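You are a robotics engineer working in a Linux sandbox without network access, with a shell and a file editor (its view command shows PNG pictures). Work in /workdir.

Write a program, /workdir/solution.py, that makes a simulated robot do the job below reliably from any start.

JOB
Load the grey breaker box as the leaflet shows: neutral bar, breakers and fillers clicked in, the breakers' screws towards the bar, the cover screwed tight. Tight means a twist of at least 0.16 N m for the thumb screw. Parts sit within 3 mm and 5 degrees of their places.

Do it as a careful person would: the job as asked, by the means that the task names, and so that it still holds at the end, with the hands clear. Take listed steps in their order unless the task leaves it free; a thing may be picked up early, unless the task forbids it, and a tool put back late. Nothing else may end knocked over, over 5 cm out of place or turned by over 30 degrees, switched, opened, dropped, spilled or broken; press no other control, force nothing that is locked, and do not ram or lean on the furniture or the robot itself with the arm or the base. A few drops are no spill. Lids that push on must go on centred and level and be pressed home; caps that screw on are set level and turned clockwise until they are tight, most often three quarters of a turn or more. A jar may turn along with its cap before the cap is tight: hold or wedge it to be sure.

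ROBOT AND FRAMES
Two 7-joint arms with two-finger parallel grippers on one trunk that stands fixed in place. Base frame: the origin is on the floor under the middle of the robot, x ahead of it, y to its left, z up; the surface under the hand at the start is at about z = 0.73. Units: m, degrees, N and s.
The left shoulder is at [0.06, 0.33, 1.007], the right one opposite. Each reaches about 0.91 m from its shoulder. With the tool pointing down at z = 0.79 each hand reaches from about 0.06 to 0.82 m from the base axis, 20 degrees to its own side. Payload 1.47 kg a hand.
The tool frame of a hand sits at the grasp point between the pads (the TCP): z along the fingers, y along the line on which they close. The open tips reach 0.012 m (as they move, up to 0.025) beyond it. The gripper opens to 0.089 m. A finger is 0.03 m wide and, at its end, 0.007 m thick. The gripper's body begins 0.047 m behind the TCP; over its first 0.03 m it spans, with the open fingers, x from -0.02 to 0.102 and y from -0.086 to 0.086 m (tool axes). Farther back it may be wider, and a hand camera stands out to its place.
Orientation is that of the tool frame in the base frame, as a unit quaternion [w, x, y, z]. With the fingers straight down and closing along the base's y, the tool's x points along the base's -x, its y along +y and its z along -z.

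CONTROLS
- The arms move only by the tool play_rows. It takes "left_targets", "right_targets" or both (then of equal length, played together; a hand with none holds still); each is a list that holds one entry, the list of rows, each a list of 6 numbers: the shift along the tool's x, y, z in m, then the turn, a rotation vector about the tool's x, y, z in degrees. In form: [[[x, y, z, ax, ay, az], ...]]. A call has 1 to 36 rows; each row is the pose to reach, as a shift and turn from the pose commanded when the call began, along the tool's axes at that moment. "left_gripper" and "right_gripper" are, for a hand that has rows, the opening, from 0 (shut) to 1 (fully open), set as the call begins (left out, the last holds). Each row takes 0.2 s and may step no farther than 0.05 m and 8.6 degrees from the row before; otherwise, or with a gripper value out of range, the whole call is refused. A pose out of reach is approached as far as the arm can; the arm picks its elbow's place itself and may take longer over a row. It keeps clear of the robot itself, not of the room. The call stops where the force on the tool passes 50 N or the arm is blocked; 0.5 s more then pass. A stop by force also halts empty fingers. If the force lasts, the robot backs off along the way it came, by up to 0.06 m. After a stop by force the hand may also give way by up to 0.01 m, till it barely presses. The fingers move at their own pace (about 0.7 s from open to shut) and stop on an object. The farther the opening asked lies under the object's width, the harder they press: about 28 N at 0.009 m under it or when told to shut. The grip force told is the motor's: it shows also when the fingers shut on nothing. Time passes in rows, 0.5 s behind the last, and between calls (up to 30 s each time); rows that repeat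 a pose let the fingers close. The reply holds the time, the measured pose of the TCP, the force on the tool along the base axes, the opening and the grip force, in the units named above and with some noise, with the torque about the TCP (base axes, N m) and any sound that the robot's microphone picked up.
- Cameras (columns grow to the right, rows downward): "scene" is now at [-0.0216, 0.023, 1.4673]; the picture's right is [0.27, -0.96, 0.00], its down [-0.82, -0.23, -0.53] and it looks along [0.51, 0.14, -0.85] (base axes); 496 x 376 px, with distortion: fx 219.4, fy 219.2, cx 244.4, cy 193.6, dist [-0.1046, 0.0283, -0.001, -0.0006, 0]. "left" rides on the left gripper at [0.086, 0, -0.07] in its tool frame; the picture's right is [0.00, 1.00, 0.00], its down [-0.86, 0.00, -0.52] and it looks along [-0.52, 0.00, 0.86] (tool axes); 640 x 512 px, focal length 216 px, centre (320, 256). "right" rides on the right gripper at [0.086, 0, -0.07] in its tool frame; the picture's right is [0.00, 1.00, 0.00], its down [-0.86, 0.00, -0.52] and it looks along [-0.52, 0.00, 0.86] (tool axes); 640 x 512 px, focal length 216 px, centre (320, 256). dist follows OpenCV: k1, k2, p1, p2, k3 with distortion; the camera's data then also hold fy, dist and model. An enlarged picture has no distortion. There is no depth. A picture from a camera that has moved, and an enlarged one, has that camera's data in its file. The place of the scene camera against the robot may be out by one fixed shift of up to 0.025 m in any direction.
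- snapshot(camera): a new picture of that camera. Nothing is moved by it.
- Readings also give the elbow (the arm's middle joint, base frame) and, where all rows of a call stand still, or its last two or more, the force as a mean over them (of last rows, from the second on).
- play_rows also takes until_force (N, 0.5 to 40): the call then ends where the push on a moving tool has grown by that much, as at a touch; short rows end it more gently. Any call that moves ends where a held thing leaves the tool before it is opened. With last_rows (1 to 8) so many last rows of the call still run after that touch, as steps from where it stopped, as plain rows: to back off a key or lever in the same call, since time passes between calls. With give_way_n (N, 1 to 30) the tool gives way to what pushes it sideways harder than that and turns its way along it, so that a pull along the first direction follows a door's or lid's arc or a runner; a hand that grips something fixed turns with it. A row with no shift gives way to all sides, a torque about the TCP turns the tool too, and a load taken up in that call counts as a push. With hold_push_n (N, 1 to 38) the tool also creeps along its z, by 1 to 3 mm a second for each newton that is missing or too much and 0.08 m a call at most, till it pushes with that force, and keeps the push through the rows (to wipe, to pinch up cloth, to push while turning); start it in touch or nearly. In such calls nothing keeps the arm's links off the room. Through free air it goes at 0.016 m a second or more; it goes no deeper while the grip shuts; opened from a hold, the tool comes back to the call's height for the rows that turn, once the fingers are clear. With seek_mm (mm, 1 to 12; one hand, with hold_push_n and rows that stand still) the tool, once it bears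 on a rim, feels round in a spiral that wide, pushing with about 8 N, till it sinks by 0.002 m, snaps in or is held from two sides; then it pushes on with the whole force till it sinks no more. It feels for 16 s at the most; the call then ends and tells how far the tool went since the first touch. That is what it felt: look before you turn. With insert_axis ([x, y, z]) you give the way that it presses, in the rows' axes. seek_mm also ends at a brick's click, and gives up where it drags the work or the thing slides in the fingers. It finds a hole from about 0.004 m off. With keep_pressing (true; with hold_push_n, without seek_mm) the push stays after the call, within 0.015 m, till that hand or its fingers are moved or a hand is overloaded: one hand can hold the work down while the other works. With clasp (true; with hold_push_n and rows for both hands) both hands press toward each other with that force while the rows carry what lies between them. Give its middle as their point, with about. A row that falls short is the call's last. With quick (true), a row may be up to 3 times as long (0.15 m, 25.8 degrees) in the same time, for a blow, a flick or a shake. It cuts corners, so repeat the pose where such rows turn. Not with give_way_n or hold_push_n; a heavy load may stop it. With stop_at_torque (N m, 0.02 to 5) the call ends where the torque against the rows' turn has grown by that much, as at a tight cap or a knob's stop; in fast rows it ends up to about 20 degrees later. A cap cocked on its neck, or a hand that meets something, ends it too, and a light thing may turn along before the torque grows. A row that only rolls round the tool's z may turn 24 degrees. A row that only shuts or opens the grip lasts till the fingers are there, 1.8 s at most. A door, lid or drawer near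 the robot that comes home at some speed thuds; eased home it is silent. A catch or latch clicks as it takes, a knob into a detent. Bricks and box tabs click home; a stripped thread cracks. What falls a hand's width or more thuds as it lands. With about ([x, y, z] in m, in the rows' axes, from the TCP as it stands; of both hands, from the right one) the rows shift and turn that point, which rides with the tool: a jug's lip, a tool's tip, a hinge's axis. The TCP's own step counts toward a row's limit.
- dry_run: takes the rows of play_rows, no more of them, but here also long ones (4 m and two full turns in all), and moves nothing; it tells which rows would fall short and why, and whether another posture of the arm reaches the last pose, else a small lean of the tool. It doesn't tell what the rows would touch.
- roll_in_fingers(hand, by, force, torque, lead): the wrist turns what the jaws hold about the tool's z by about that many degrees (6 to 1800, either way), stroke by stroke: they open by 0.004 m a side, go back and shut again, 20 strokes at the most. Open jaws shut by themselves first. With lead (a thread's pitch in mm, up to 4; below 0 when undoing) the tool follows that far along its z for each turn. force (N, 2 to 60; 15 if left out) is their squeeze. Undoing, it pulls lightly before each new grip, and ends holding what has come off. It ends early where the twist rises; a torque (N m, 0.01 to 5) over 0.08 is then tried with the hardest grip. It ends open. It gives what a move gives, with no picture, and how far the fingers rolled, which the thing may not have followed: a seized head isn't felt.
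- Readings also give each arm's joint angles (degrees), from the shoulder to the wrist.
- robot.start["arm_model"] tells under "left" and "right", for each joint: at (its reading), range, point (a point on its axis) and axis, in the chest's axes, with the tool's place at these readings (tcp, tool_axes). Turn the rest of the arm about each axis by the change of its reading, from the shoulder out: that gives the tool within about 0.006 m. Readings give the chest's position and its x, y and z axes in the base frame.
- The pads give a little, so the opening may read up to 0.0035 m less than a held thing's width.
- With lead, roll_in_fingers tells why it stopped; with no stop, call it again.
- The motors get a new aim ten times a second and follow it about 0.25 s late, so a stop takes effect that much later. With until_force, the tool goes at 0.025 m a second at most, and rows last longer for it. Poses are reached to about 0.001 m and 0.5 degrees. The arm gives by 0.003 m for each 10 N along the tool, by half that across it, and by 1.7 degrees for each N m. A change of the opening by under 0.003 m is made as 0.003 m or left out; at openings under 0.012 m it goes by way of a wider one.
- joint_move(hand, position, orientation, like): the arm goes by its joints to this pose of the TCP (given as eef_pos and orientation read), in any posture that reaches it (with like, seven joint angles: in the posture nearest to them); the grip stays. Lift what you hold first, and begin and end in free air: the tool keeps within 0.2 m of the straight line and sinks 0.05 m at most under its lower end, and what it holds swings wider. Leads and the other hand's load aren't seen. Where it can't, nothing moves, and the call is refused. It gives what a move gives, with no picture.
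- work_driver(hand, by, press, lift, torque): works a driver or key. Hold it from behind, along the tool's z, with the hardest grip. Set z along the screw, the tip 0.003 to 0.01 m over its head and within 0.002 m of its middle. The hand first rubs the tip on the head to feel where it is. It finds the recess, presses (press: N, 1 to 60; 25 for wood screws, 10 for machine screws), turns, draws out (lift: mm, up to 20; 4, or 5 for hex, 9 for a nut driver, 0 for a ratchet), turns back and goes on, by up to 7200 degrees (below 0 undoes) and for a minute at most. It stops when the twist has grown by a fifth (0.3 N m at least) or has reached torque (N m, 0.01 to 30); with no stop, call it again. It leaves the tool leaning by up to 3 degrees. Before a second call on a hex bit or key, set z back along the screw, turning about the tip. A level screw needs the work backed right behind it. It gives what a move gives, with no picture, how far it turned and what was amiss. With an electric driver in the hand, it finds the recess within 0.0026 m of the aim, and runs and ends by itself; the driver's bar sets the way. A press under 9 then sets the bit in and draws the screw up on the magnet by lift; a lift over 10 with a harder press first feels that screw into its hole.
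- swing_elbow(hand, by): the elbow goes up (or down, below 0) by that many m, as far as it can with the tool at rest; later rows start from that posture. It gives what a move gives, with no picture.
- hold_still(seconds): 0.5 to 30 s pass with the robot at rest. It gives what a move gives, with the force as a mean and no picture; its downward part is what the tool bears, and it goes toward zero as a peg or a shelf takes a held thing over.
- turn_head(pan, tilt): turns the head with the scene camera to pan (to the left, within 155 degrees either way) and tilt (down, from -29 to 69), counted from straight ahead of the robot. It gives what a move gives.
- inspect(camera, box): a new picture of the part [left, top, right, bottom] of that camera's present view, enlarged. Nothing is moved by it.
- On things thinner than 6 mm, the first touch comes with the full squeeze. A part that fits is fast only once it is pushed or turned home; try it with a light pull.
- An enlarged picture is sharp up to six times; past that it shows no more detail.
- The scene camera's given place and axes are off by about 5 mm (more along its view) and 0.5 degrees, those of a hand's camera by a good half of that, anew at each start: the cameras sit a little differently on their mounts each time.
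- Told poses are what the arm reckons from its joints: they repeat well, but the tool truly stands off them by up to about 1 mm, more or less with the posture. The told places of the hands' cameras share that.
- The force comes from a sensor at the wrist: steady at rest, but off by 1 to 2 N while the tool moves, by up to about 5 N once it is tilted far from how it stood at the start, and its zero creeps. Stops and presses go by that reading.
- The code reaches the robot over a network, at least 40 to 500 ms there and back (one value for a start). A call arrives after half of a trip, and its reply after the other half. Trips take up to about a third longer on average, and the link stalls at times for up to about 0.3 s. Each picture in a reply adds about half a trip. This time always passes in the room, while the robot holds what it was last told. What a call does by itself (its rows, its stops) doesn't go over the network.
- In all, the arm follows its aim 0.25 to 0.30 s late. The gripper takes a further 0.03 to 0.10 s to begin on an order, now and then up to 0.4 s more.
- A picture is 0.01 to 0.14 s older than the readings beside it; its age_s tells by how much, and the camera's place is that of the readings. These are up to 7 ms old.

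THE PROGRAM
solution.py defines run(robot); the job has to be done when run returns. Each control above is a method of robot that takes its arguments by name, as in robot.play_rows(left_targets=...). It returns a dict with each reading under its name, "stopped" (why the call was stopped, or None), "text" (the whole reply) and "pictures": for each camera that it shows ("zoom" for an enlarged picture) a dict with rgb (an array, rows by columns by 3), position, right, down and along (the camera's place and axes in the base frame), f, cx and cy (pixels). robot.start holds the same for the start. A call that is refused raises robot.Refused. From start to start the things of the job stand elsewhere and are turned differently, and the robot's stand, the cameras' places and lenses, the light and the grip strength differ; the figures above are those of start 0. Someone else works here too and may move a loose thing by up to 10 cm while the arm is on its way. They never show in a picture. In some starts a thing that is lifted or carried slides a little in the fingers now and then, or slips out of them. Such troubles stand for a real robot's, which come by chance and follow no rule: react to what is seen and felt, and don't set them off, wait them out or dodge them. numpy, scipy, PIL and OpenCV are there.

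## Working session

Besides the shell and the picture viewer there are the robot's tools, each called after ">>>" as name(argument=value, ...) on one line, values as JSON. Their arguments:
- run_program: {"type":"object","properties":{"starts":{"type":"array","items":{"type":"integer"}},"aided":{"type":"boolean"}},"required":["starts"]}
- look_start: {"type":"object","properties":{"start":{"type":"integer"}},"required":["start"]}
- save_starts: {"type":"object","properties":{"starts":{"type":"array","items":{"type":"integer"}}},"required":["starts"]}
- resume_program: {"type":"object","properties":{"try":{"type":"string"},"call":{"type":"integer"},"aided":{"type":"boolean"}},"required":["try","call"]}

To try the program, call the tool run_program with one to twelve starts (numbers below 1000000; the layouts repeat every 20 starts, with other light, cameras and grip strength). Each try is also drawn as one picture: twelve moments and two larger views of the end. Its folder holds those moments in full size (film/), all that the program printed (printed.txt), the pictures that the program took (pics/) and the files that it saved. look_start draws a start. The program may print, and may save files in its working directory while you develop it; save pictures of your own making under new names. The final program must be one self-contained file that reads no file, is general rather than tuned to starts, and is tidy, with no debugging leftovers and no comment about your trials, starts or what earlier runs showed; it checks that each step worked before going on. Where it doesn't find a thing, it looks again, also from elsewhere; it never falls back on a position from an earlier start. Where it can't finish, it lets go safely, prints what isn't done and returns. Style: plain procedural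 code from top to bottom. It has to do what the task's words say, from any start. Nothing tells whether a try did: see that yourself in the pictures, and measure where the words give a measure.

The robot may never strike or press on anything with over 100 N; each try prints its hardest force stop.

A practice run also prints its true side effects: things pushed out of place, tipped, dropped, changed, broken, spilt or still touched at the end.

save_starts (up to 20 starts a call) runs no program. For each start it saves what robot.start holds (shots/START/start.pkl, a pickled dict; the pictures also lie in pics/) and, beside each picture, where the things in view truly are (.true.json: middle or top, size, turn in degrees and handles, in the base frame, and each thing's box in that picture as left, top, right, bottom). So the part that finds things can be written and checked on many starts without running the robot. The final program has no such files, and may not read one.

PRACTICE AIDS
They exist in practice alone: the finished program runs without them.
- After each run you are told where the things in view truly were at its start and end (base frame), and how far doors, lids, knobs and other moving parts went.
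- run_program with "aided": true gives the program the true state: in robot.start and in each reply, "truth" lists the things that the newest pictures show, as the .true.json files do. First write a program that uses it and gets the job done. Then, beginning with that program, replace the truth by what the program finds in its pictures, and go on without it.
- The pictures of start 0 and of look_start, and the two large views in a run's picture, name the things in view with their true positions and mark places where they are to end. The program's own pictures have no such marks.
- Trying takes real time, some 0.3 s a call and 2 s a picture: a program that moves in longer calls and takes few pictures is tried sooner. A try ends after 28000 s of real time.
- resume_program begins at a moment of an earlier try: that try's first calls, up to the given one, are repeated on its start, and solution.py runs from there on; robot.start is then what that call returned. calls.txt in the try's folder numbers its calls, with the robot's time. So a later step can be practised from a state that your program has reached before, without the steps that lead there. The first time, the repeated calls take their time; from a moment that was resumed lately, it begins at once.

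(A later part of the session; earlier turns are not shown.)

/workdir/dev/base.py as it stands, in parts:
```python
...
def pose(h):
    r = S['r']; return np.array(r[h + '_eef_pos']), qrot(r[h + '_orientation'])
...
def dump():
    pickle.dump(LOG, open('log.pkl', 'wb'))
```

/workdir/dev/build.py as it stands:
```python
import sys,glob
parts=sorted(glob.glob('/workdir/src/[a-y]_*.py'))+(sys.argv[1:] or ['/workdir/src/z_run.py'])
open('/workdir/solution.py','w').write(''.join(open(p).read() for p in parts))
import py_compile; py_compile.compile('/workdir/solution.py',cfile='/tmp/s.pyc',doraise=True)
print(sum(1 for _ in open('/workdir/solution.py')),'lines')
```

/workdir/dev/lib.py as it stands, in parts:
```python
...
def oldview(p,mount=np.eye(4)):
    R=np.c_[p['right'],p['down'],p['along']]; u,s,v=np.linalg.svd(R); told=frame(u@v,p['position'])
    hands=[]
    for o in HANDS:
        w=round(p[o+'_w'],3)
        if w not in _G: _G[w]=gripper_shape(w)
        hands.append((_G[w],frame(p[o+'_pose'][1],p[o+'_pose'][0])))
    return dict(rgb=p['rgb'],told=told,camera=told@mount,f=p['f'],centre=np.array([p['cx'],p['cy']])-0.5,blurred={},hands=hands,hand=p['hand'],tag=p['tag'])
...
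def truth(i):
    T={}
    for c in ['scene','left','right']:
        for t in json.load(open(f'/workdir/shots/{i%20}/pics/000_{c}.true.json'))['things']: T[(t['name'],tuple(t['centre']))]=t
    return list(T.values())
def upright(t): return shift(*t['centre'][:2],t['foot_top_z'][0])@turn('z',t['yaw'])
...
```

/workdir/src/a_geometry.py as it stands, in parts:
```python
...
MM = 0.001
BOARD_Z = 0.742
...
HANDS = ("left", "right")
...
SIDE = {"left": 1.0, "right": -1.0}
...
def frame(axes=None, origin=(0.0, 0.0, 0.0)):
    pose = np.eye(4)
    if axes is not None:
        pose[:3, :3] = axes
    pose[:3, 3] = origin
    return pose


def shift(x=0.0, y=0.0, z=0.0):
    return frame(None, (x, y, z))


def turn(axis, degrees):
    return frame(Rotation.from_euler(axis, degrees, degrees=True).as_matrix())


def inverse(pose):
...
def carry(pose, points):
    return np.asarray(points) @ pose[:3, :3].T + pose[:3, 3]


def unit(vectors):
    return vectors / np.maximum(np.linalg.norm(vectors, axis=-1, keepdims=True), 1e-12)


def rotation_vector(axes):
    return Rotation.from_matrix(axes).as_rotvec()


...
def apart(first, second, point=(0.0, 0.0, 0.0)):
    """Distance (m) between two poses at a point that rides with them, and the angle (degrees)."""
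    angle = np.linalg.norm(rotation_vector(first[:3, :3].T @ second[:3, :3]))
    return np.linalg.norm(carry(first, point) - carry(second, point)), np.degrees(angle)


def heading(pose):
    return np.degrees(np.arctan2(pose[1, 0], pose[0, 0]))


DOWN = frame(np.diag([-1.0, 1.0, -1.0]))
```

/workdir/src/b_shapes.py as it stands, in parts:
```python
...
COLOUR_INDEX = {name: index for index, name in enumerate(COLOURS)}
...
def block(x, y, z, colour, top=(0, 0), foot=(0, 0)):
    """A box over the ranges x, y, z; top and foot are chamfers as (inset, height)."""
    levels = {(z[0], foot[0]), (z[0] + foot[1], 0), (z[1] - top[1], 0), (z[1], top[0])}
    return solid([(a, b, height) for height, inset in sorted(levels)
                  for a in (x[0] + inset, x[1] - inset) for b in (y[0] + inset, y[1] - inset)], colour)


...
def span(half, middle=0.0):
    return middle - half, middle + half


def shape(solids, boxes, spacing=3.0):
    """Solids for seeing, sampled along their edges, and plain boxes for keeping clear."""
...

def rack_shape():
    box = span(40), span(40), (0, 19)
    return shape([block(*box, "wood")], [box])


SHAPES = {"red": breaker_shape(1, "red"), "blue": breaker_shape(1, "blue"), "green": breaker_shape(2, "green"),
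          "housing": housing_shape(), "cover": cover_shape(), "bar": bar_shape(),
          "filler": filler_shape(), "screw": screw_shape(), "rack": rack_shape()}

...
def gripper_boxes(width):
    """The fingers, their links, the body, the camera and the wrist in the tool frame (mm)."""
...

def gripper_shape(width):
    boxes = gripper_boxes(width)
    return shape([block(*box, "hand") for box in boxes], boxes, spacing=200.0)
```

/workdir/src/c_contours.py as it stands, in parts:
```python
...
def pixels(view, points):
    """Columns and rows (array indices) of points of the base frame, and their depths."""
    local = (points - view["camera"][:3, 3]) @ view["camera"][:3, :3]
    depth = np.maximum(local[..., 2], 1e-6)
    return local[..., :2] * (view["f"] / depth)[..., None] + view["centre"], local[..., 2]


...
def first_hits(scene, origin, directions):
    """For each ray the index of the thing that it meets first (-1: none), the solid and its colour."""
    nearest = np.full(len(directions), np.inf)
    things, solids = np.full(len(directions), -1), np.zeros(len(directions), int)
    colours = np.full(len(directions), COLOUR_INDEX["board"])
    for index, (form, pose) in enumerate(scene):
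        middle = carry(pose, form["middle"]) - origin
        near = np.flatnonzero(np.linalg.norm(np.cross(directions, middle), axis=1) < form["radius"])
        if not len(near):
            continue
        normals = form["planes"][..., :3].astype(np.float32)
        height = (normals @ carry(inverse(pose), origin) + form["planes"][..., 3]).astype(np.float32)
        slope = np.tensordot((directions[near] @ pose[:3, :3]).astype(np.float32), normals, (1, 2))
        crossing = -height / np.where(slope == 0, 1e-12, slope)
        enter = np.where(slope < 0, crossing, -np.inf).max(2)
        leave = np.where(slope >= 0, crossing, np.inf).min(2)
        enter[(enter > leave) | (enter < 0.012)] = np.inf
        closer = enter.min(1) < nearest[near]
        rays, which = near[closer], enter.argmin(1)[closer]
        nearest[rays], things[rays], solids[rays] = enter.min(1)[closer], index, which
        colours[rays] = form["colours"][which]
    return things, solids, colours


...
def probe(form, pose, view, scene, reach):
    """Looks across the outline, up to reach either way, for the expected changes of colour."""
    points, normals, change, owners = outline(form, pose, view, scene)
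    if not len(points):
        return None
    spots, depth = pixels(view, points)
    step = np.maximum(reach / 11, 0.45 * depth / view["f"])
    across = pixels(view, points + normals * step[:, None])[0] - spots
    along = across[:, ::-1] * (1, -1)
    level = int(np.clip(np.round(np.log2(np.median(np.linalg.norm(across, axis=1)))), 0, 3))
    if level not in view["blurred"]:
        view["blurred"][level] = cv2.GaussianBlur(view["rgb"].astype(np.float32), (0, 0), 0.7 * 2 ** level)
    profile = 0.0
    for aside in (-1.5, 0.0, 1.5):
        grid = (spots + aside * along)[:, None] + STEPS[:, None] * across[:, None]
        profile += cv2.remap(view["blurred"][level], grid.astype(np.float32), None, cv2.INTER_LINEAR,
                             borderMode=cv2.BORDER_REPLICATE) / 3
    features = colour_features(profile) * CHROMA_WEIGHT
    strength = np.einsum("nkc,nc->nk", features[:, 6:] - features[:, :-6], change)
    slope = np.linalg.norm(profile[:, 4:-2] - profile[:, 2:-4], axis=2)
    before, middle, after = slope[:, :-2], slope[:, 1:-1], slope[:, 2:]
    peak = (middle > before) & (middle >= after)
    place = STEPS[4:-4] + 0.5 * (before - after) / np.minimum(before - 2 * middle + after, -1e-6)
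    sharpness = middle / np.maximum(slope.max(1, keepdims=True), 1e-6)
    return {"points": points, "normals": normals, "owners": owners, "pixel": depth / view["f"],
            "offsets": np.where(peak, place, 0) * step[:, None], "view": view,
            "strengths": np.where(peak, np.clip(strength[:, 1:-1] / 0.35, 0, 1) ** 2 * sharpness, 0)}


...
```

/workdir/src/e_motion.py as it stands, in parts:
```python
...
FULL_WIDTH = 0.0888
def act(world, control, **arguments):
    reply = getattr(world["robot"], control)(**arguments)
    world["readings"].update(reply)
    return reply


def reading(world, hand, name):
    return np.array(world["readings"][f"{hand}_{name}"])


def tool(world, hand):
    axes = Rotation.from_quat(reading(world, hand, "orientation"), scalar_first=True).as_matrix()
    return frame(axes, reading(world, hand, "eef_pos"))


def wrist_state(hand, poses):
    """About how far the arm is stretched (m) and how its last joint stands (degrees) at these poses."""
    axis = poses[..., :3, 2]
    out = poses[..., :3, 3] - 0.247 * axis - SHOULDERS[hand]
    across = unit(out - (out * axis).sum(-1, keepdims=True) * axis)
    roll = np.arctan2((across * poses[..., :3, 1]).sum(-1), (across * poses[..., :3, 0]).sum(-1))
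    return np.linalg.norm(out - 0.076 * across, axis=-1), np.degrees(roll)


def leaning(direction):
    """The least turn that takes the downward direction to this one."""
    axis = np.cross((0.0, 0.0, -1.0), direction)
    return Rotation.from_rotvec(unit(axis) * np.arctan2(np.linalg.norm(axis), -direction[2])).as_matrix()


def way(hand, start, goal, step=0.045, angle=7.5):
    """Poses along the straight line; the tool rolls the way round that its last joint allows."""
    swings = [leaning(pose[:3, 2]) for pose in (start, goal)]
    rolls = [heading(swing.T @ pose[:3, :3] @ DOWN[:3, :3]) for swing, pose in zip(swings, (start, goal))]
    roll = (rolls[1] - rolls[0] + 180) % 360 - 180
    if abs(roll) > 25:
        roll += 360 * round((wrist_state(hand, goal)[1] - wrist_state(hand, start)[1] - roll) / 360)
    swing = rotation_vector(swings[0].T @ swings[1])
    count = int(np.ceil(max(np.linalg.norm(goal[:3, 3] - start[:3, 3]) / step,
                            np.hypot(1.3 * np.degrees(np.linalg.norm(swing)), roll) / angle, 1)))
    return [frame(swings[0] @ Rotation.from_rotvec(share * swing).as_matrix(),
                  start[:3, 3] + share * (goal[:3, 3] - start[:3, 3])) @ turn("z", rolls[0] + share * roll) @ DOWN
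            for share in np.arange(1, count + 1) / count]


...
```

View /workdir/pics/m.png

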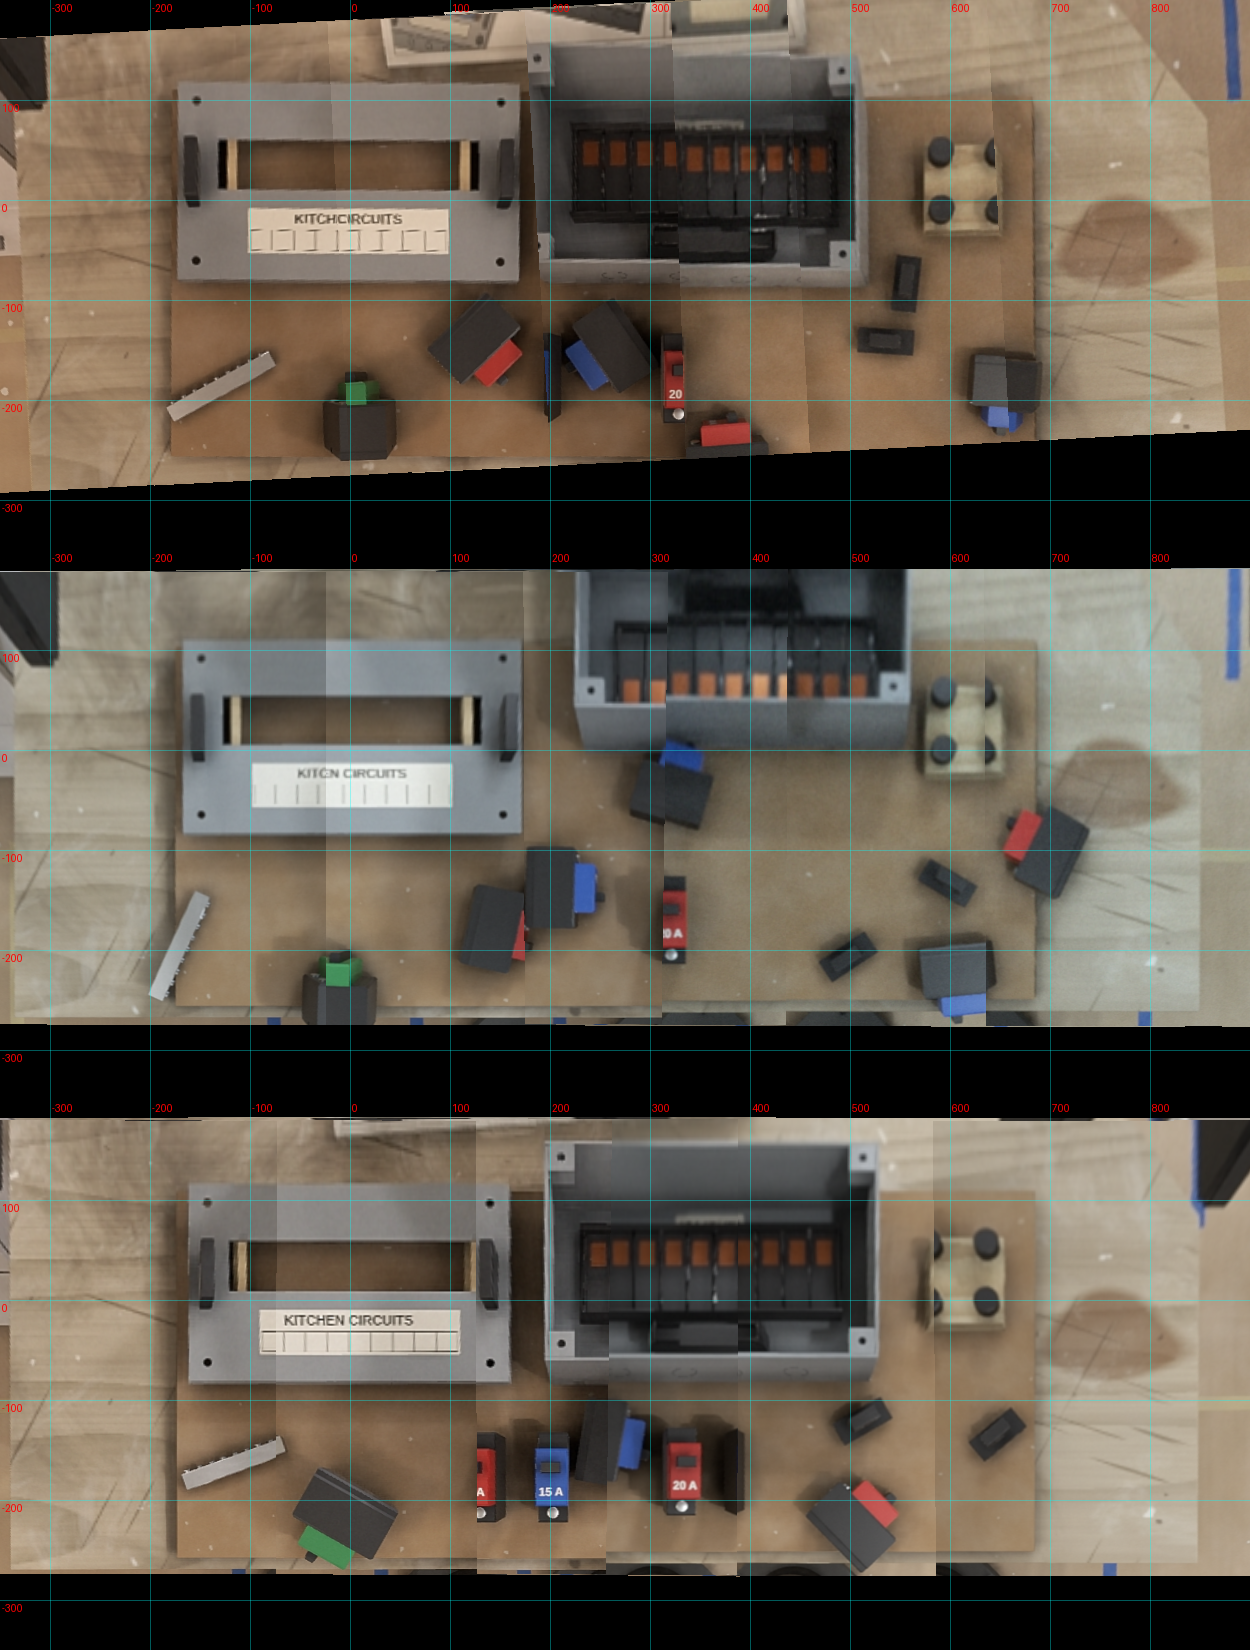

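```bash
cd /workdir && python - <<'E'
exec(open('/workdir/dev/lib.py').read())
sift=cv2.SIFT_create(4000,contrastThreshold=0.02); rng=np.random.default_rng(0)
for i in range(10):
    L=pickle.load(open(f'runs/008_start{i}/log.pkl','rb')); T=truth(i); C=upright([t for t in T if t['name']=='breaker cover'][0]); H=upright([t for t in T if t['name']=='breaker housing'][0])
    V=[oldview(p) for p in L]; F=[sift.detectAndCompute(cv2.resize(cv2.cvtColor(v['rgb'],7),None,fx=2,fy=2),None) for v in V]
    P=[]
    for a in range(len(V)):
        for b in range(a+1,len(V)):
            ca,cb=V[a]['camera'],V[b]['camera']
            if not 0.07<np.linalg.norm(ca[:3,3]-cb[:3,3])<0.3: continue
            for m,n in cv2.BFMatcher().knnMatch(F[a][1],F[b][1],k=2):
                if m.distance>0.7*n.distance: continue
                d=[unit(c[:3,:3]@np.r_[((np.array(f[0][k].pt)+.5)/2-.5-v['centre'])/v['f'],1]) for c,f,k,v in ((ca,F[a],m.queryIdx,V[a]),(cb,F[b],m.trainIdx,V[b]))]
                s=np.linalg.lstsq(np.c_[d[0],-d[1]],cb[:3,3]-ca[:3,3],rcond=None)[0]; p,q=ca[:3,3]+s[0]*d[0],cb[:3,3]+s[1]*d[1]
                if s.min()>0.1 and np.linalg.norm(p-q)<0.008: P.append((p+q)/2)
    P=carry(inverse(shift(z=-.026)@C),np.array(P)); hy=carry(inverse(C)@H,SHAPES['housing']['corners'])[:,1].max()
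    P=P[(P[:,1]>max(.12,hy+.01))&(P[:,1]<.5)&(P[:,2]>.02)&(P[:,2]<.5)&(P[:,0]>-.2)&(P[:,0]<.7)]
    best=(0,)
    for _ in range(500):
        q=P[rng.choice(len(P),3)]; A=np.c_[np.ones(3),q[:,0]-.25,q[:,2]]
        if abs(np.linalg.det(A))<1e-5: continue
        x=np.linalg.solve(A,q[:,1]); m=abs(np.c_[np.ones(len(P)),P[:,0]-.25,P[:,2]]@x-P[:,1])<.008
        if m.sum()>best[0]: best=(m.sum(),m)
    Q=P[best[1]]; x=np.linalg.lstsq(np.c_[np.ones(len(Q)),Q[:,0]-.25,Q[:,2]],Q[:,1],rcond=None)[0]
    print(i,len(Q),'foot y %.3f yaw %.1f lean %.1f'%(x[0],np.degrees(x[1]),np.degrees(np.arctan(x[2]))),'x',Q[:,0].min().round(2),Q[:,0].max().round(2),'top',Q[:,2].max().round(2),'housing far %.3f'%hy)
E
```

```text
0 668 foot y 0.149 yaw -0.6 lean 28.3 x -0.08 0.35 top 0.21 housing far 0.104
1 1416 foot y 0.145 yaw 5.4 lean 29.0 x 0.03 0.46 top 0.19 housing far 0.086
2 775 foot y 0.165 yaw -4.6 lean 30.2 x -0.06 0.37 top 0.16 housing far 0.088
3 846 foot y 0.182 yaw -11.4 lean 27.6 x 0.02 0.61 top 0.16 housing far 0.088
4 541 foot y 0.174 yaw -2.4 lean 26.6 x -0.08 0.58 top 0.17 housing far 0.087
5 278 foot y 0.201 yaw 0.6 lean 29.6 x -0.07 0.35 top 0.14 housing far 0.170
6 586 foot y 0.169 yaw -1.9 lean 31.0 x -0.06 0.38 top 0.19 housing far 0.143
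7 851 foot y 0.161 yaw 1.5 lean 29.8 x -0.15 0.27 top 0.19 housing far 0.086
8 779 foot y 0.184 yaw 4.0 lean 28.7 x -0.02 0.39 top 0.2 housing far 0.085
9 906 foot y 0.161 yaw 4.2 lean 29.1 x -0.1 0.57 top 0.19 housing far 0.085
```

```bash
cd /workdir && python - <<'E'
s=open('src/c_contours.py').read()
s=s.replace('''colours = np.full(len(directions), COLOUR_INDEX["board"])''','''colours = np.full(len(directions), COLOUR_INDEX["wood"])''')
s=s.replace('''view["blurred"][level] = cv2.GaussianBlur(view["rgb"].astype(np.float32), (0, 0), 0.7 * 2 ** level)''','''view["blurred"][level] = cv2.GaussianBlur(view["rgb"].astype(np.uint16) * 64, (0, 0), 0.7 * 2 ** level)''')
s=s.replace('''borderMode=cv2.BORDER_REPLICATE) / 3''','''borderMode=cv2.BORDER_REPLICATE) / (3 * 64)''')
open('src/c_contours.py','w').write(s)
s=open('src/b_shapes.py').read()
s=s[:s.index('def rack_shape')]+'''def board_shape():
    """The board under the kit, in the axes of the cover on its rest, z up from the board's face."""
    board = (-175, 685), (-255, 108), (-12, 0)
    rests = [(span(5, end * 110), span(75), (0, 20)) for end in (-1, 1)]
    rack = span(40, 613), span(40, 5), (0, 19)
    solids = [block(*board, "board")] + [block(*box, "wood") for box in rests + [rack]]
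    return shape(solids, [board, rack] + rests, spacing=10.0)


def plain_shape(x, y, z):
    return shape([block(x, y, z, "wood")], [(x, y, z)], spacing=500.0)


'''+s[s.index('SHAPES = {'):].replace('"rack": rack_shape()}','"board": board_shape()}\nTABLE = plain_shape((-330, 845), (-268, 330), (-60, -12))\nLEAFLET = plain_shape((-170, 620), (0, 60), (0, 380))')
s=s.replace('''def gripper_shape(width):
    boxes = gripper_boxes(width)''','''@functools.cache
def gripper_shape(millimetres):
    boxes = gripper_boxes(millimetres * MM)''')
open('src/b_shapes.py','w').write(s)
s=open('src/a_geometry.py').read()
s='import functools\n\n'+s
open('src/a_geometry.py','w').write(s)
s=open('src/e_motion.py').read()
s=s.replace('''    return np.linalg.norm(out - 0.076 * across, axis=-1), np.degrees(roll)''','''    return np.linalg.norm(out - 0.076 * across, axis=-1), (SIDE[hand] * np.degrees(roll) + 195) % 360 - 180''')
s=s[:s.index('def way(')]+'''def way(start, goal, roll=0.0, step=0.045):
    """Poses along the straight line; the tool rolls the way round that comes nearest to roll."""
    swings = [leaning(pose[:3, 2]) for pose in (start, goal)]
    first, last = (heading(swing.T @ pose[:3, :3] @ DOWN[:3, :3]) for swing, pose in zip(swings, (start, goal)))
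    roll += (last - first - roll + 180) % 360 - 180
    swing = rotation_vector(swings[0].T @ swings[1])
    count = int(np.ceil(max(np.linalg.norm(goal[:3, 3] - start[:3, 3]) / step,
                            np.hypot(1.3 * np.degrees(np.linalg.norm(swing)), roll) / 7.5, 1)))
    return [frame(swings[0] @ Rotation.from_rotvec(share * swing).as_matrix(),
                  start[:3, 3] + share * (goal[:3, 3] - start[:3, 3])) @ turn("z", first + share * roll) @ DOWN
            for share in np.arange(1, count + 1) / count]


def roll_to(world, hand, goal):
    """About how far the tool must roll to reach the goal within the range of its last joint."""
    return SIDE[hand] * (wrist_state(hand, goal)[1] - reading(world, hand, "joint angles")[6])


def rows_for(start, poses):
    steps = inverse(start) @ np.array(poses)
    return [np.hstack([steps[:, :3, 3], np.degrees(rotation_vector(steps[:, :3, :3]))]).round(5).tolist()]


def follow(world, ways, rest=2, **options):
    """Plays the poses given for one hand or both, with some rows of rest. Gives the last reply."""
    length = max(len(poses) for poses in ways.values()) + rest
    ways = {hand: poses + poses[-1:] * (length - len(poses)) for hand, poses in ways.items()}
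    for part in np.array_split(np.arange(length), (length + 21) // 22):
        rows = {f"{hand}_targets": rows_for(tool(world, hand), poses[part[0]:part[-1] + 1])
                for hand, poses in ways.items()}
        reply = act(world, "play_rows", **rows, **options)
        if reply["stopped"]:
            break
    return reply


def move(world, goals, step=0.045, **options):
    """Moves one hand or both straight to their goals."""
    return follow(world, {hand: way(tool(world, hand), goal, roll_to(world, hand, goal), step)
                          for hand, goal in goals.items()}, **options)


def set_fingers(world, widths):
    orders = {f"{hand}_gripper": float(np.clip(width / FULL_WIDTH, 0, 1)) for hand, width in widths.items()}
    return act(world, "play_rows", **{f"{hand}_targets": [[[0.0] * 6] * 3] for hand in widths}, **orders)
'''
open('src/e_motion.py','w').write(s)
E
cat > src/f_looking.py <<'E'


# ---------------------------------------------------------------- taking pictures

CAMERA = frame([[0.0, -0.856, -0.517], [1.0, 0.0, 0.0], [0.0, -0.517, 0.856]], (0.086, 0.0, -0.070))


def hand_shapes(world):
    return [(gripper_shape(round(reading(world, hand, "grip_width") / MM)), tool(world, hand)) for hand in HANDS]


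def look(world, hand, target=None, radius=0.0):
    """A picture from the hand's camera; with a target, enlarged to the ball of that radius about it."""
    if target is None:
        picture = world["robot"].snapshot(camera=hand)["pictures"][hand]
    else:
        lens = {"camera": tool(world, hand) @ CAMERA @ world["mounts"][hand], "f": world["focus"][hand],
                "centre": np.array([320.0, 256.0])}
        spot, depth = pixels(lens, np.asarray(target))
        half = np.clip(1.3 * radius * lens["f"] * (1 + ((spot - lens["centre"]) ** 2).sum() / lens["f"] ** 2) ** 0.7
                       / max(depth, 0.02), 55, 315) * np.array([1.0, 0.8])
        corner = np.clip(spot - half, 0, 2 * (lens["centre"] - half))
        box = [int(edge) for edge in np.r_[corner, corner + 2 * half]]
        picture = world["robot"].inspect(camera=hand, box=box)["pictures"]["zoom"]
    axes = Rotation.from_matrix(np.c_[picture["right"], picture["down"], picture["along"]]).as_matrix()
    told = frame(axes, picture["position"])
    return {"rgb": np.asarray(picture["rgb"]), "hand": hand, "told": told, "camera": told @ world["mounts"][hand],
            "f": picture["f"], "centre": np.array([picture["cx"], picture["cy"]]) - 0.5, "blurred": {},
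            "hands": hand_shapes(world)}


def hovering(x, y, z, yaw, tip=0.0):
    """The tool pointing down at a point, its camera toward the robot at yaw 0; tip lifts the camera's gaze."""
    return shift(x, y, z) @ turn("z", yaw) @ turn("y", tip) @ DOWN


def sweep(world, stops):
    """Takes a picture with each hand at each stop, given as a pose for the left hand and one for the right."""
    views = []
    for poses in stops:
        move(world, dict(zip(HANDS, poses)), rest=3)
        views += [look(world, hand) for hand in HANDS]
    return views


def first_stops():
    return [(hovering(0.52, left, 0.99, 270, 10), hovering(0.52, right, 0.99, 90, 10))
            for left, right in ((0.16, -0.34), (0.34, -0.17), (0.54, 0.0))]


def board_stops(board):
    """Stops that show the near half of the board from two more sides."""
    def over(along, back, z, yaw, tip):
        x, y, _ = carry(board, (along, back, 0.0))
        return hovering(min(x, 0.56), y, z, yaw, tip)
    pairs = (-0.08, 0.36), (0.10, 0.54), (0.28, 0.72)
    return ([(over(left, -0.17, 0.95, 180, 12), over(right, -0.17, 0.95, 180, 12)) for left, right in pairs]
            + [(over(left, -0.10, 0.95, 90, 8), over(right, -0.10, 0.95, 270, 8))
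               for left, right in ((0.20, 0.70), (0.02, 0.52), (-0.16, 0.34))])
E
cat > dev/xlib.py <<'E'


import pickle, time
def slim(v): return dict(v, blurred={}, hands=[(float(f['box middles'][0, 1] * 2000 - 7), p) for f, p in v['hands']])
def new_world(robot):
    return {'robot': robot, 'readings': dict(robot.start), 'mounts': {h: np.eye(4) for h in HANDS}, 'focus': {h: robot.start['pictures'][h]['f'] for h in HANDS}}
E
cat > dev/x4.py <<'E'
def run(robot):
    world = new_world(robot)
    t = [t for t in robot.start['truth'] if t['name'] == 'breaker cover'][0]
    B = shift(*t['centre'][:2], BOARD_Z) @ turn('z', t['yaw'])
    V = []
    for s in first_stops() + board_stops(B):
        V += sweep(world, [s])
        for h, g in zip(HANDS, s):
            d = apart(tool(world, h), g)
            if d[0] > 0.003 or d[1] > 2 or world['readings']['stopped']: print(len(V), h, np.round(d, 3), world['readings']['stopped'], reading(world, h, 'joint angles'))
            V[-2 + HANDS.index(h)]['q'] = reading(world, h, 'joint angles')
    pickle.dump([slim(v) for v in V], open('log.pkl', 'wb'))
E
python dev/build.py dev/xlib.py dev/x4.py; df -h /workdir | tail -1
```

```text
630 lines
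/dev/vda        252G  2.0G   80G   3% /
```

>>> run_program(starts=[22,25,30,31,32,34,39], aided=true)

```text
start 22: the program ran to its end; ended at 32 s after 28 calls; force stops 0; side effects: none; picture: runs/013_start22/film.png
truly, at the start (base frame, m): breaker housing middle [0.557, 0.02, 0.773], turned -90.0 degrees; breaker cover middle [0.554, 0.38, 0.77], turned -90.0 degrees; neutral bar middle [0.332, 0.484, 0.747], turned 86.0 degrees; double breaker middle [0.403, 0.308, 0.767], turned 99.0 degrees; twenty amp breaker middle [0.382, 0.054, 0.778], turned -90.0 degrees; fifteen amp breaker middle [0.381, 0.174, 0.778], turned -90.0 degrees; twenty amp breaker middle [0.52, -0.332, 0.75], turned -89.0 degrees; twenty amp breaker middle [0.38, 0.234, 0.778], turned -90.0 degrees; fifteen amp breaker middle [0.353, -0.054, 0.754], turned 33.0 degrees; fifteen amp breaker middle [0.381, 0.114, 0.778], turned -90.0 degrees; filler plate middle [0.34, -0.151, 0.755], turned 167.0 degrees; filler plate middle [0.412, -0.23, 0.755], turned 30.0 degrees; thumb screw middle [0.538, -0.209, 0.761], turned -90.0 degrees; thumb screw middle [0.59, -0.208, 0.761], turned -90.0 degrees; thumb screw middle [0.538, -0.261, 0.761], turned -90.0 degrees; thumb screw middle [0.59, -0.26, 0.761], turned -90.0 degrees
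truly, at the end (base frame, m): breaker housing middle [0.557, 0.02, 0.773], turned -90.0 degrees; breaker cover middle [0.554, 0.38, 0.77], turned -90.0 degrees; neutral bar middle [0.332, 0.484, 0.747], turned 86.0 degrees; double breaker middle [0.403, 0.308, 0.767], turned 99.0 degrees; twenty amp breaker middle [0.382, 0.054, 0.778], turned -90.0 degrees; fifteen amp breaker middle [0.381, 0.174, 0.778], turned -90.0 degrees; twenty amp breaker middle [0.52, -0.332, 0.75], turned -89.0 degrees; twenty amp breaker middle [0.38, 0.234, 0.778], turned -90.0 degrees; fifteen amp breaker middle [0.353, -0.054, 0.754], turned 33.0 degrees; fifteen amp breaker middle [0.381, 0.114, 0.778], turned -90.0 degrees; filler plate middle [0.34, -0.151, 0.755], turned 167.0 degrees; filler plate middle [0.412, -0.23, 0.755], turned 30.0 degrees; thumb screw middle [0.538, -0.209, 0.761], turned -90.0 degrees; thumb screw middle [0.59, -0.208, 0.761], turned -90.0 degrees; thumb screw middle [0.538, -0.261, 0.761], turned -90.0 degrees; thumb screw middle [0.59, -0.26, 0.761], turned -90.0 degrees

start 25: the program ran to its end; ended at 33 s after 28 calls; force stops 0; side effects: none; picture: runs/013_start25/film.png
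truly, at the start (base frame, m): breaker housing middle [0.762, -0.001, 0.773], turned 89.0 degrees; breaker cover middle [0.68, 0.395, 0.77], turned -90.0 degrees; neutral bar middle [0.486, 0.565, 0.747], turned -25.0 degrees; double breaker middle [0.447, 0.405, 0.767], turned 180.0 degrees; twenty amp breaker middle [0.505, 0.07, 0.778], turned -90.0 degrees; fifteen amp breaker middle [0.541, 0.175, 0.754], turned 79.0 degrees; twenty amp breaker middle [0.574, -0.296, 0.753], turned -90.0 degrees; twenty amp breaker middle [0.5, 0.244, 0.754], turned 68.0 degrees; fifteen amp breaker middle [0.445, -0.214, 0.754], turned 4.0 degrees; fifteen amp breaker middle [0.639, 0.07, 0.754], turned 161.0 degrees; filler plate middle [0.469, -0.106, 0.755], turned -146.0 degrees; filler plate middle [0.541, -0.202, 0.755], turned -30.0 degrees; thumb screw middle [0.659, -0.194, 0.761], turned -90.0 degrees; thumb screw middle [0.711, -0.194, 0.761], turned -90.0 degrees; thumb screw middle [0.659, -0.246, 0.761], turned -90.0 degrees; thumb screw middle [0.711, -0.246, 0.761], turned -90.0 degrees
truly, at the end (base frame, m): breaker housing middle [0.762, -0.001, 0.773], turned 89.0 degrees; breaker cover middle [0.68, 0.395, 0.77], turned -90.0 degrees; neutral bar middle [0.486, 0.565, 0.747], turned -25.0 degrees; double breaker middle [0.447, 0.405, 0.767], turned 180.0 degrees; twenty amp breaker middle [0.505, 0.07, 0.778], turned -90.0 degrees; fifteen amp breaker middle [0.541, 0.175, 0.754], turned 79.0 degrees; twenty amp breaker middle [0.574, -0.296, 0.753], turned -90.0 degrees; twenty amp breaker middle [0.5, 0.244, 0.754], turned 68.0 degrees; fifteen amp breaker middle [0.445, -0.214, 0.754], turned 4.0 degrees; fifteen amp breaker middle [0.639, 0.07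, 0.754], turned 161.0 degrees; filler plate middle [0.469, -0.106, 0.755], turned -146.0 degrees; filler plate middle [0.541, -0.202, 0.755], turned -30.0 degrees; thumb screw middle [0.659, -0.194, 0.761], turned -90.0 degrees; thumb screw middle [0.659, -0.246, 0.761], turned -90.0 degrees; thumb screw middle [0.711, -0.246, 0.761], turned -90.0 degrees; panel kit board middle [0.605, 0.14, 0.746], turned -90.0 degrees

start 30: the program ran to its end; ended at 33 s after 28 calls; force stops 0; side effects: none; picture: runs/013_start30/film.png
truly, at the start (base frame, m): breaker housing middle [0.557, 0.017, 0.773], turned -89.0 degrees; breaker cover middle [0.55, 0.377, 0.77], turned -89.0 degrees; neutral bar middle [0.374, 0.547, 0.747], turned -106.0 degrees; double breaker middle [0.319, 0.355, 0.767], turned -28.0 degrees; twenty amp breaker middle [0.381, 0.049, 0.778], turned -89.0 degrees; fifteen amp breaker middle [0.379, 0.169, 0.778], turned -89.0 degrees; twenty amp breaker middle [0.432, -0.095, 0.754], turned 179.0 degrees; twenty amp breaker middle [0.378, 0.229, 0.778], turned -89.0 degrees; fifteen amp breaker middle [0.313, 0.213, 0.754], turned -180.0 degrees; fifteen amp breaker middle [0.38, 0.109, 0.778], turned -89.0 degrees; filler plate middle [0.477, -0.2, 0.755], turned -35.0 degrees; filler plate middle [0.362, -0.264, 0.755], turned -26.0 degrees; thumb screw middle [0.54, -0.212, 0.761], turned -89.0 degrees; thumb screw middle [0.592, -0.211, 0.761], turned -89.0 degrees; thumb screw middle [0.541, -0.264, 0.761], turned -89.0 degrees; thumb screw middle [0.593, -0.263, 0.761], turned -89.0 degrees
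truly, at the end (base frame, m): breaker housing middle [0.557, 0.017, 0.773], turned -89.0 degrees; breaker cover middle [0.55, 0.377, 0.77], turned -89.0 degrees; neutral bar middle [0.374, 0.547, 0.747], turned -106.0 degrees; double breaker middle [0.319, 0.355, 0.767], turned -28.0 degrees; twenty amp breaker middle [0.381, 0.049, 0.778], turned -89.0 degrees; fifteen amp breaker middle [0.379, 0.169, 0.778], turned -89.0 degrees; twenty amp breaker middle [0.432, -0.095, 0.754], turned 179.0 degrees; twenty amp breaker middle [0.378, 0.229, 0.778], turned -89.0 degrees; fifteen amp breaker middle [0.313, 0.213, 0.754], turned -180.0 degrees; fifteen amp breaker middle [0.38, 0.109, 0.778], turned -89.0 degrees; filler plate middle [0.477, -0.2, 0.755], turned -35.0 degrees; filler plate middle [0.362, -0.264, 0.755], turned -26.0 degrees; thumb screw middle [0.54, -0.212, 0.761], turned -89.0 degrees; thumb screw middle [0.592, -0.211, 0.761], turned -89.0 degrees; thumb screw middle [0.541, -0.264, 0.761], turned -89.0 degrees; thumb screw middle [0.593, -0.263, 0.761], turned -89.0 degrees

start 31: the program ran to its end; ended at 35 s after 28 calls; force stops 0; side effects: none; picture: runs/013_start31/film.png
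truly, at the start (base frame, m): breaker housing middle [0.53, -0.015, 0.773], turned -90.0 degrees; breaker cover middle [0.53, 0.345, 0.77], turned -90.0 degrees; neutral bar middle [0.328, 0.415, 0.747], turned -15.0 degrees; double breaker middle [0.374, 0.304, 0.767], turned 103.0 degrees; twenty amp breaker middle [0.355, 0.02, 0.778], turned -90.0 degrees; fifteen amp breaker middle [0.355, 0.14, 0.778], turned -90.0 degrees; twenty amp breaker middle [0.373, -0.124, 0.754], turned -100.0 degrees; twenty amp breaker middle [0.354, 0.223, 0.754], turned 76.0 degrees; fifteen amp breaker middle [0.298, -0.027, 0.754], turned -88.0 degrees; fifteen amp breaker middle [0.355, 0.08, 0.778], turned -90.0 degrees; filler plate middle [0.383, -0.204, 0.755], turned -70.0 degrees; filler plate middle [0.327, -0.285, 0.755], turned -65.0 degrees; thumb screw middle [0.509, -0.244, 0.761], turned -90.0 degrees; thumb screw middle [0.561, -0.244, 0.761], turned -90.0 degrees; thumb screw middle [0.509, -0.296, 0.761], turned -90.0 degrees; thumb screw middle [0.561, -0.296, 0.761], turned -90.0 degrees
truly, at the end (base frame, m): breaker housing middle [0.53, -0.015, 0.773], turned -90.0 degrees; breaker cover middle [0.53, 0.345, 0.77], turned -90.0 degrees; neutral bar middle [0.328, 0.415, 0.747], turned -15.0 degrees; double breaker middle [0.374, 0.304, 0.767], turned 103.0 degrees; twenty amp breaker middle [0.355, 0.02, 0.778], turned -90.0 degrees; fifteen amp breaker middle [0.355, 0.14, 0.778], turned -90.0 degrees; twenty amp breaker middle [0.373, -0.124, 0.754], turned -100.0 degrees; twenty amp breaker middle [0.354, 0.223, 0.754], turned 76.0 degrees; fifteen amp breaker middle [0.298, -0.027, 0.754], turned -88.0 degrees; fifteen amp breaker middle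 [0.355, 0.08, 0.778], turned -90.0 degrees; filler plate middle [0.383, -0.204, 0.755], turned -70.0 degrees; filler plate middle [0.327, -0.285, 0.755], turned -65.0 degrees; thumb screw middle [0.509, -0.244, 0.761], turned -90.0 degrees; thumb screw middle [0.561, -0.244, 0.761], turned -90.0 degrees; thumb screw middle [0.509, -0.296, 0.761], turned -90.0 degrees; thumb screw middle [0.561, -0.296, 0.761], turned -90.0 degrees

start 32: the program ran to its end; ended at 42 s after 28 calls; force stops 0; side effects: none; picture: runs/013_start32/film.png
truly, at the start (base frame, m): breaker housing middle [0.711, -0.019, 0.773], turned 92.0 degrees; breaker cover middle [0.642, 0.348, 0.77], turned -89.0 degrees; neutral bar middle [0.478, 0.466, 0.747], turned -161.0 degrees; double breaker middle [0.495, 0.4, 0.767], turned -77.0 degrees; twenty amp breaker middle [0.473, 0.02, 0.778], turned -89.0 degrees; fifteen amp breaker middle [0.471, 0.14, 0.778], turned -89.0 degrees; twenty amp breaker middle [0.474, -0.1, 0.778], turned -89.0 degrees; twenty amp breaker middle [0.501, 0.205, 0.754], turned 27.0 degrees; fifteen amp breaker middle [0.473, -0.04, 0.778], turned -89.0 degrees; fifteen amp breaker middle [0.472, 0.08, 0.778], turned -89.0 degrees; filler plate middle [0.517, -0.174, 0.755], turned -98.0 degrees; filler plate middle [0.465, -0.29, 0.755], turned 166.0 degrees; thumb screw middle [0.631, -0.241, 0.761], turned -89.0 degrees; thumb screw middle [0.683, -0.24, 0.761], turned -89.0 degrees; thumb screw middle [0.631, -0.293, 0.761], turned -89.0 degrees; thumb screw middle [0.683, -0.292, 0.761], turned -89.0 degrees
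truly, at the end (base frame, m): breaker housing middle [0.711, -0.019, 0.773], turned 92.0 degrees; breaker cover middle [0.642, 0.348, 0.77], turned -89.0 degrees; neutral bar middle [0.478, 0.466, 0.747], turned -161.0 degrees; double breaker middle [0.495, 0.4, 0.767], turned -77.0 degrees; twenty amp breaker middle [0.473, 0.02, 0.778], turned -89.0 degrees; fifteen amp breaker middle [0.471, 0.14, 0.778], turned -89.0 degrees; twenty amp breaker middle [0.474, -0.1, 0.778], turned -89.0 degrees; twenty amp breaker middle [0.501, 0.205, 0.754], turned 27.0 degrees; fifteen amp breaker middle [0.473, -0.04, 0.778], turned -89.0 degrees; fifteen amp breaker middle [0.472, 0.08, 0.778], turned -89.0 degrees; filler plate middle [0.517, -0.174, 0.755], turned -98.0 degrees; filler plate middle [0.465, -0.29, 0.755], turned 166.0 degrees; thumb screw middle [0.631, -0.241, 0.761], turned -89.0 degrees; thumb screw middle [0.683, -0.24, 0.761], turned -89.0 degrees; thumb screw middle [0.631, -0.293, 0.761], turned -89.0 degrees; thumb screw middle [0.683, -0.292, 0.761], turned -89.0 degrees

start 34: the program ran to its end; ended at 47 s after 28 calls; force stops 0; side effects: none; picture: runs/013_start34/film.png
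truly, at the start (base frame, m): breaker housing middle [0.523, 0.045, 0.773], turned -91.0 degrees; breaker cover middle [0.53, 0.445, 0.77], turned -90.0 degrees; neutral bar middle [0.323, 0.594, 0.747], turned -171.0 degrees; double breaker middle [0.339, 0.425, 0.767], turned -6.0 degrees; twenty amp breaker middle [0.355, 0.12, 0.778], turned -90.0 degrees; fifteen amp breaker middle [0.355, 0.24, 0.778], turned -90.0 degrees; twenty amp breaker middle [0.291, -0.036, 0.754], turned -30.0 degrees; twenty amp breaker middle [0.383, 0.305, 0.754], turned -72.0 degrees; fifteen amp breaker middle [0.347, 0.054, 0.754], turned 107.0 degrees; fifteen amp breaker middle [0.355, 0.18, 0.778], turned -90.0 degrees; filler plate middle [0.385, -0.062, 0.755], turned -43.0 degrees; filler plate middle [0.379, -0.2, 0.755], turned 119.0 degrees; thumb screw middle [0.509, -0.144, 0.761], turned -90.0 degrees; thumb screw middle [0.561, -0.144, 0.761], turned -90.0 degrees; thumb screw middle [0.509, -0.196, 0.761], turned -90.0 degrees; thumb screw middle [0.561, -0.196, 0.761], turned -90.0 degrees
truly, at the end (base frame, m): breaker housing middle [0.523, 0.045, 0.773], turned -91.0 degrees; breaker cover middle [0.53, 0.445, 0.77], turned -90.0 degrees; neutral bar middle [0.323, 0.594, 0.747], turned -171.0 degrees; double breaker middle [0.339, 0.425, 0.767], turned -6.0 degrees; twenty amp breaker middle [0.355, 0.12, 0.778], turned -90.0 degrees; fifteen amp breaker middle [0.355, 0.24, 0.778], turned -90.0 degrees; twenty amp breaker middle [0.291, -0.036, 0.754], turned -30.0 degrees; twenty amp breaker middle [0.383, 0.305, 0.754], turned -72.0 degrees; fifteen amp breaker middle [0.347, 0.054, 0.754], turned 107.0 degrees; fifteen amp breaker middle [0.355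, 0.18, 0.778], turned -90.0 degrees; filler plate middle [0.385, -0.062, 0.755], turned -43.0 degrees; filler plate middle [0.379, -0.2, 0.755], turned 119.0 degrees; thumb screw middle [0.509, -0.144, 0.761], turned -90.0 degrees; thumb screw middle [0.561, -0.144, 0.761], turned -90.0 degrees; thumb screw middle [0.509, -0.196, 0.761], turned -90.0 degrees; thumb screw middle [0.561, -0.196, 0.761], turned -90.0 degrees

start 39: the program ran to its end; ended at 33 s after 28 calls; force stops 0; side effects: none; picture: runs/013_start39/film.png
truly, at the start (base frame, m): breaker housing middle [0.598, -0.094, 0.773], turned 86.0 degrees; breaker cover middle [0.53, 0.295, 0.77], turned -90.0 degrees; neutral bar middle [0.322, 0.385, 0.747], turned -59.0 degrees; double breaker middle [0.326, 0.262, 0.767], turned -115.0 degrees; twenty amp breaker middle [0.355, -0.03, 0.778], turned -90.0 degrees; fifteen amp breaker middle [0.355, 0.09, 0.778], turned -90.0 degrees; twenty amp breaker middle [0.318, -0.172, 0.754], turned 117.0 degrees; twenty amp breaker middle [0.389, 0.143, 0.754], turned 130.0 degrees; fifteen amp breaker middle [0.355, -0.09, 0.778], turned -90.0 degrees; fifteen amp breaker middle [0.355, 0.03, 0.778], turned -90.0 degrees; filler plate middle [0.329, -0.328, 0.755], turned 25.0 degrees; filler plate middle [0.427, -0.288, 0.755], turned -160.0 degrees; thumb screw middle [0.509, -0.294, 0.761], turned -90.0 degrees; thumb screw middle [0.561, -0.294, 0.761], turned -90.0 degrees; thumb screw middle [0.509, -0.346, 0.761], turned -90.0 degrees; thumb screw middle [0.561, -0.346, 0.761], turned -90.0 degrees
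truly, at the end (base frame, m): breaker housing middle [0.598, -0.094, 0.773], turned 86.0 degrees; breaker cover middle [0.53, 0.295, 0.77], turned -90.0 degrees; neutral bar middle [0.322, 0.385, 0.747], turned -59.0 degrees; double breaker middle [0.326, 0.262, 0.767], turned -115.0 degrees; twenty amp breaker middle [0.355, -0.03, 0.778], turned -90.0 degrees; fifteen amp breaker middle [0.355, 0.09, 0.778], turned -90.0 degrees; twenty amp breaker middle [0.318, -0.172, 0.754], turned 117.0 degrees; twenty amp breaker middle [0.389, 0.143, 0.754], turned 130.0 degrees; fifteen amp breaker middle [0.355, -0.09, 0.778], turned -90.0 degrees; fifteen amp breaker middle [0.355, 0.03, 0.778], turned -90.0 degrees; filler plate middle [0.329, -0.328, 0.755], turned 25.0 degrees; filler plate middle [0.427, -0.288, 0.755], turned -160.0 degrees; thumb screw middle [0.509, -0.294, 0.761], turned -90.0 degrees; thumb screw middle [0.561, -0.294, 0.761], turned -90.0 degrees; thumb screw middle [0.509, -0.346, 0.761], turned -90.0 degrees; thumb screw middle [0.561, -0.346, 0.761], turned -90.0 degrees
```

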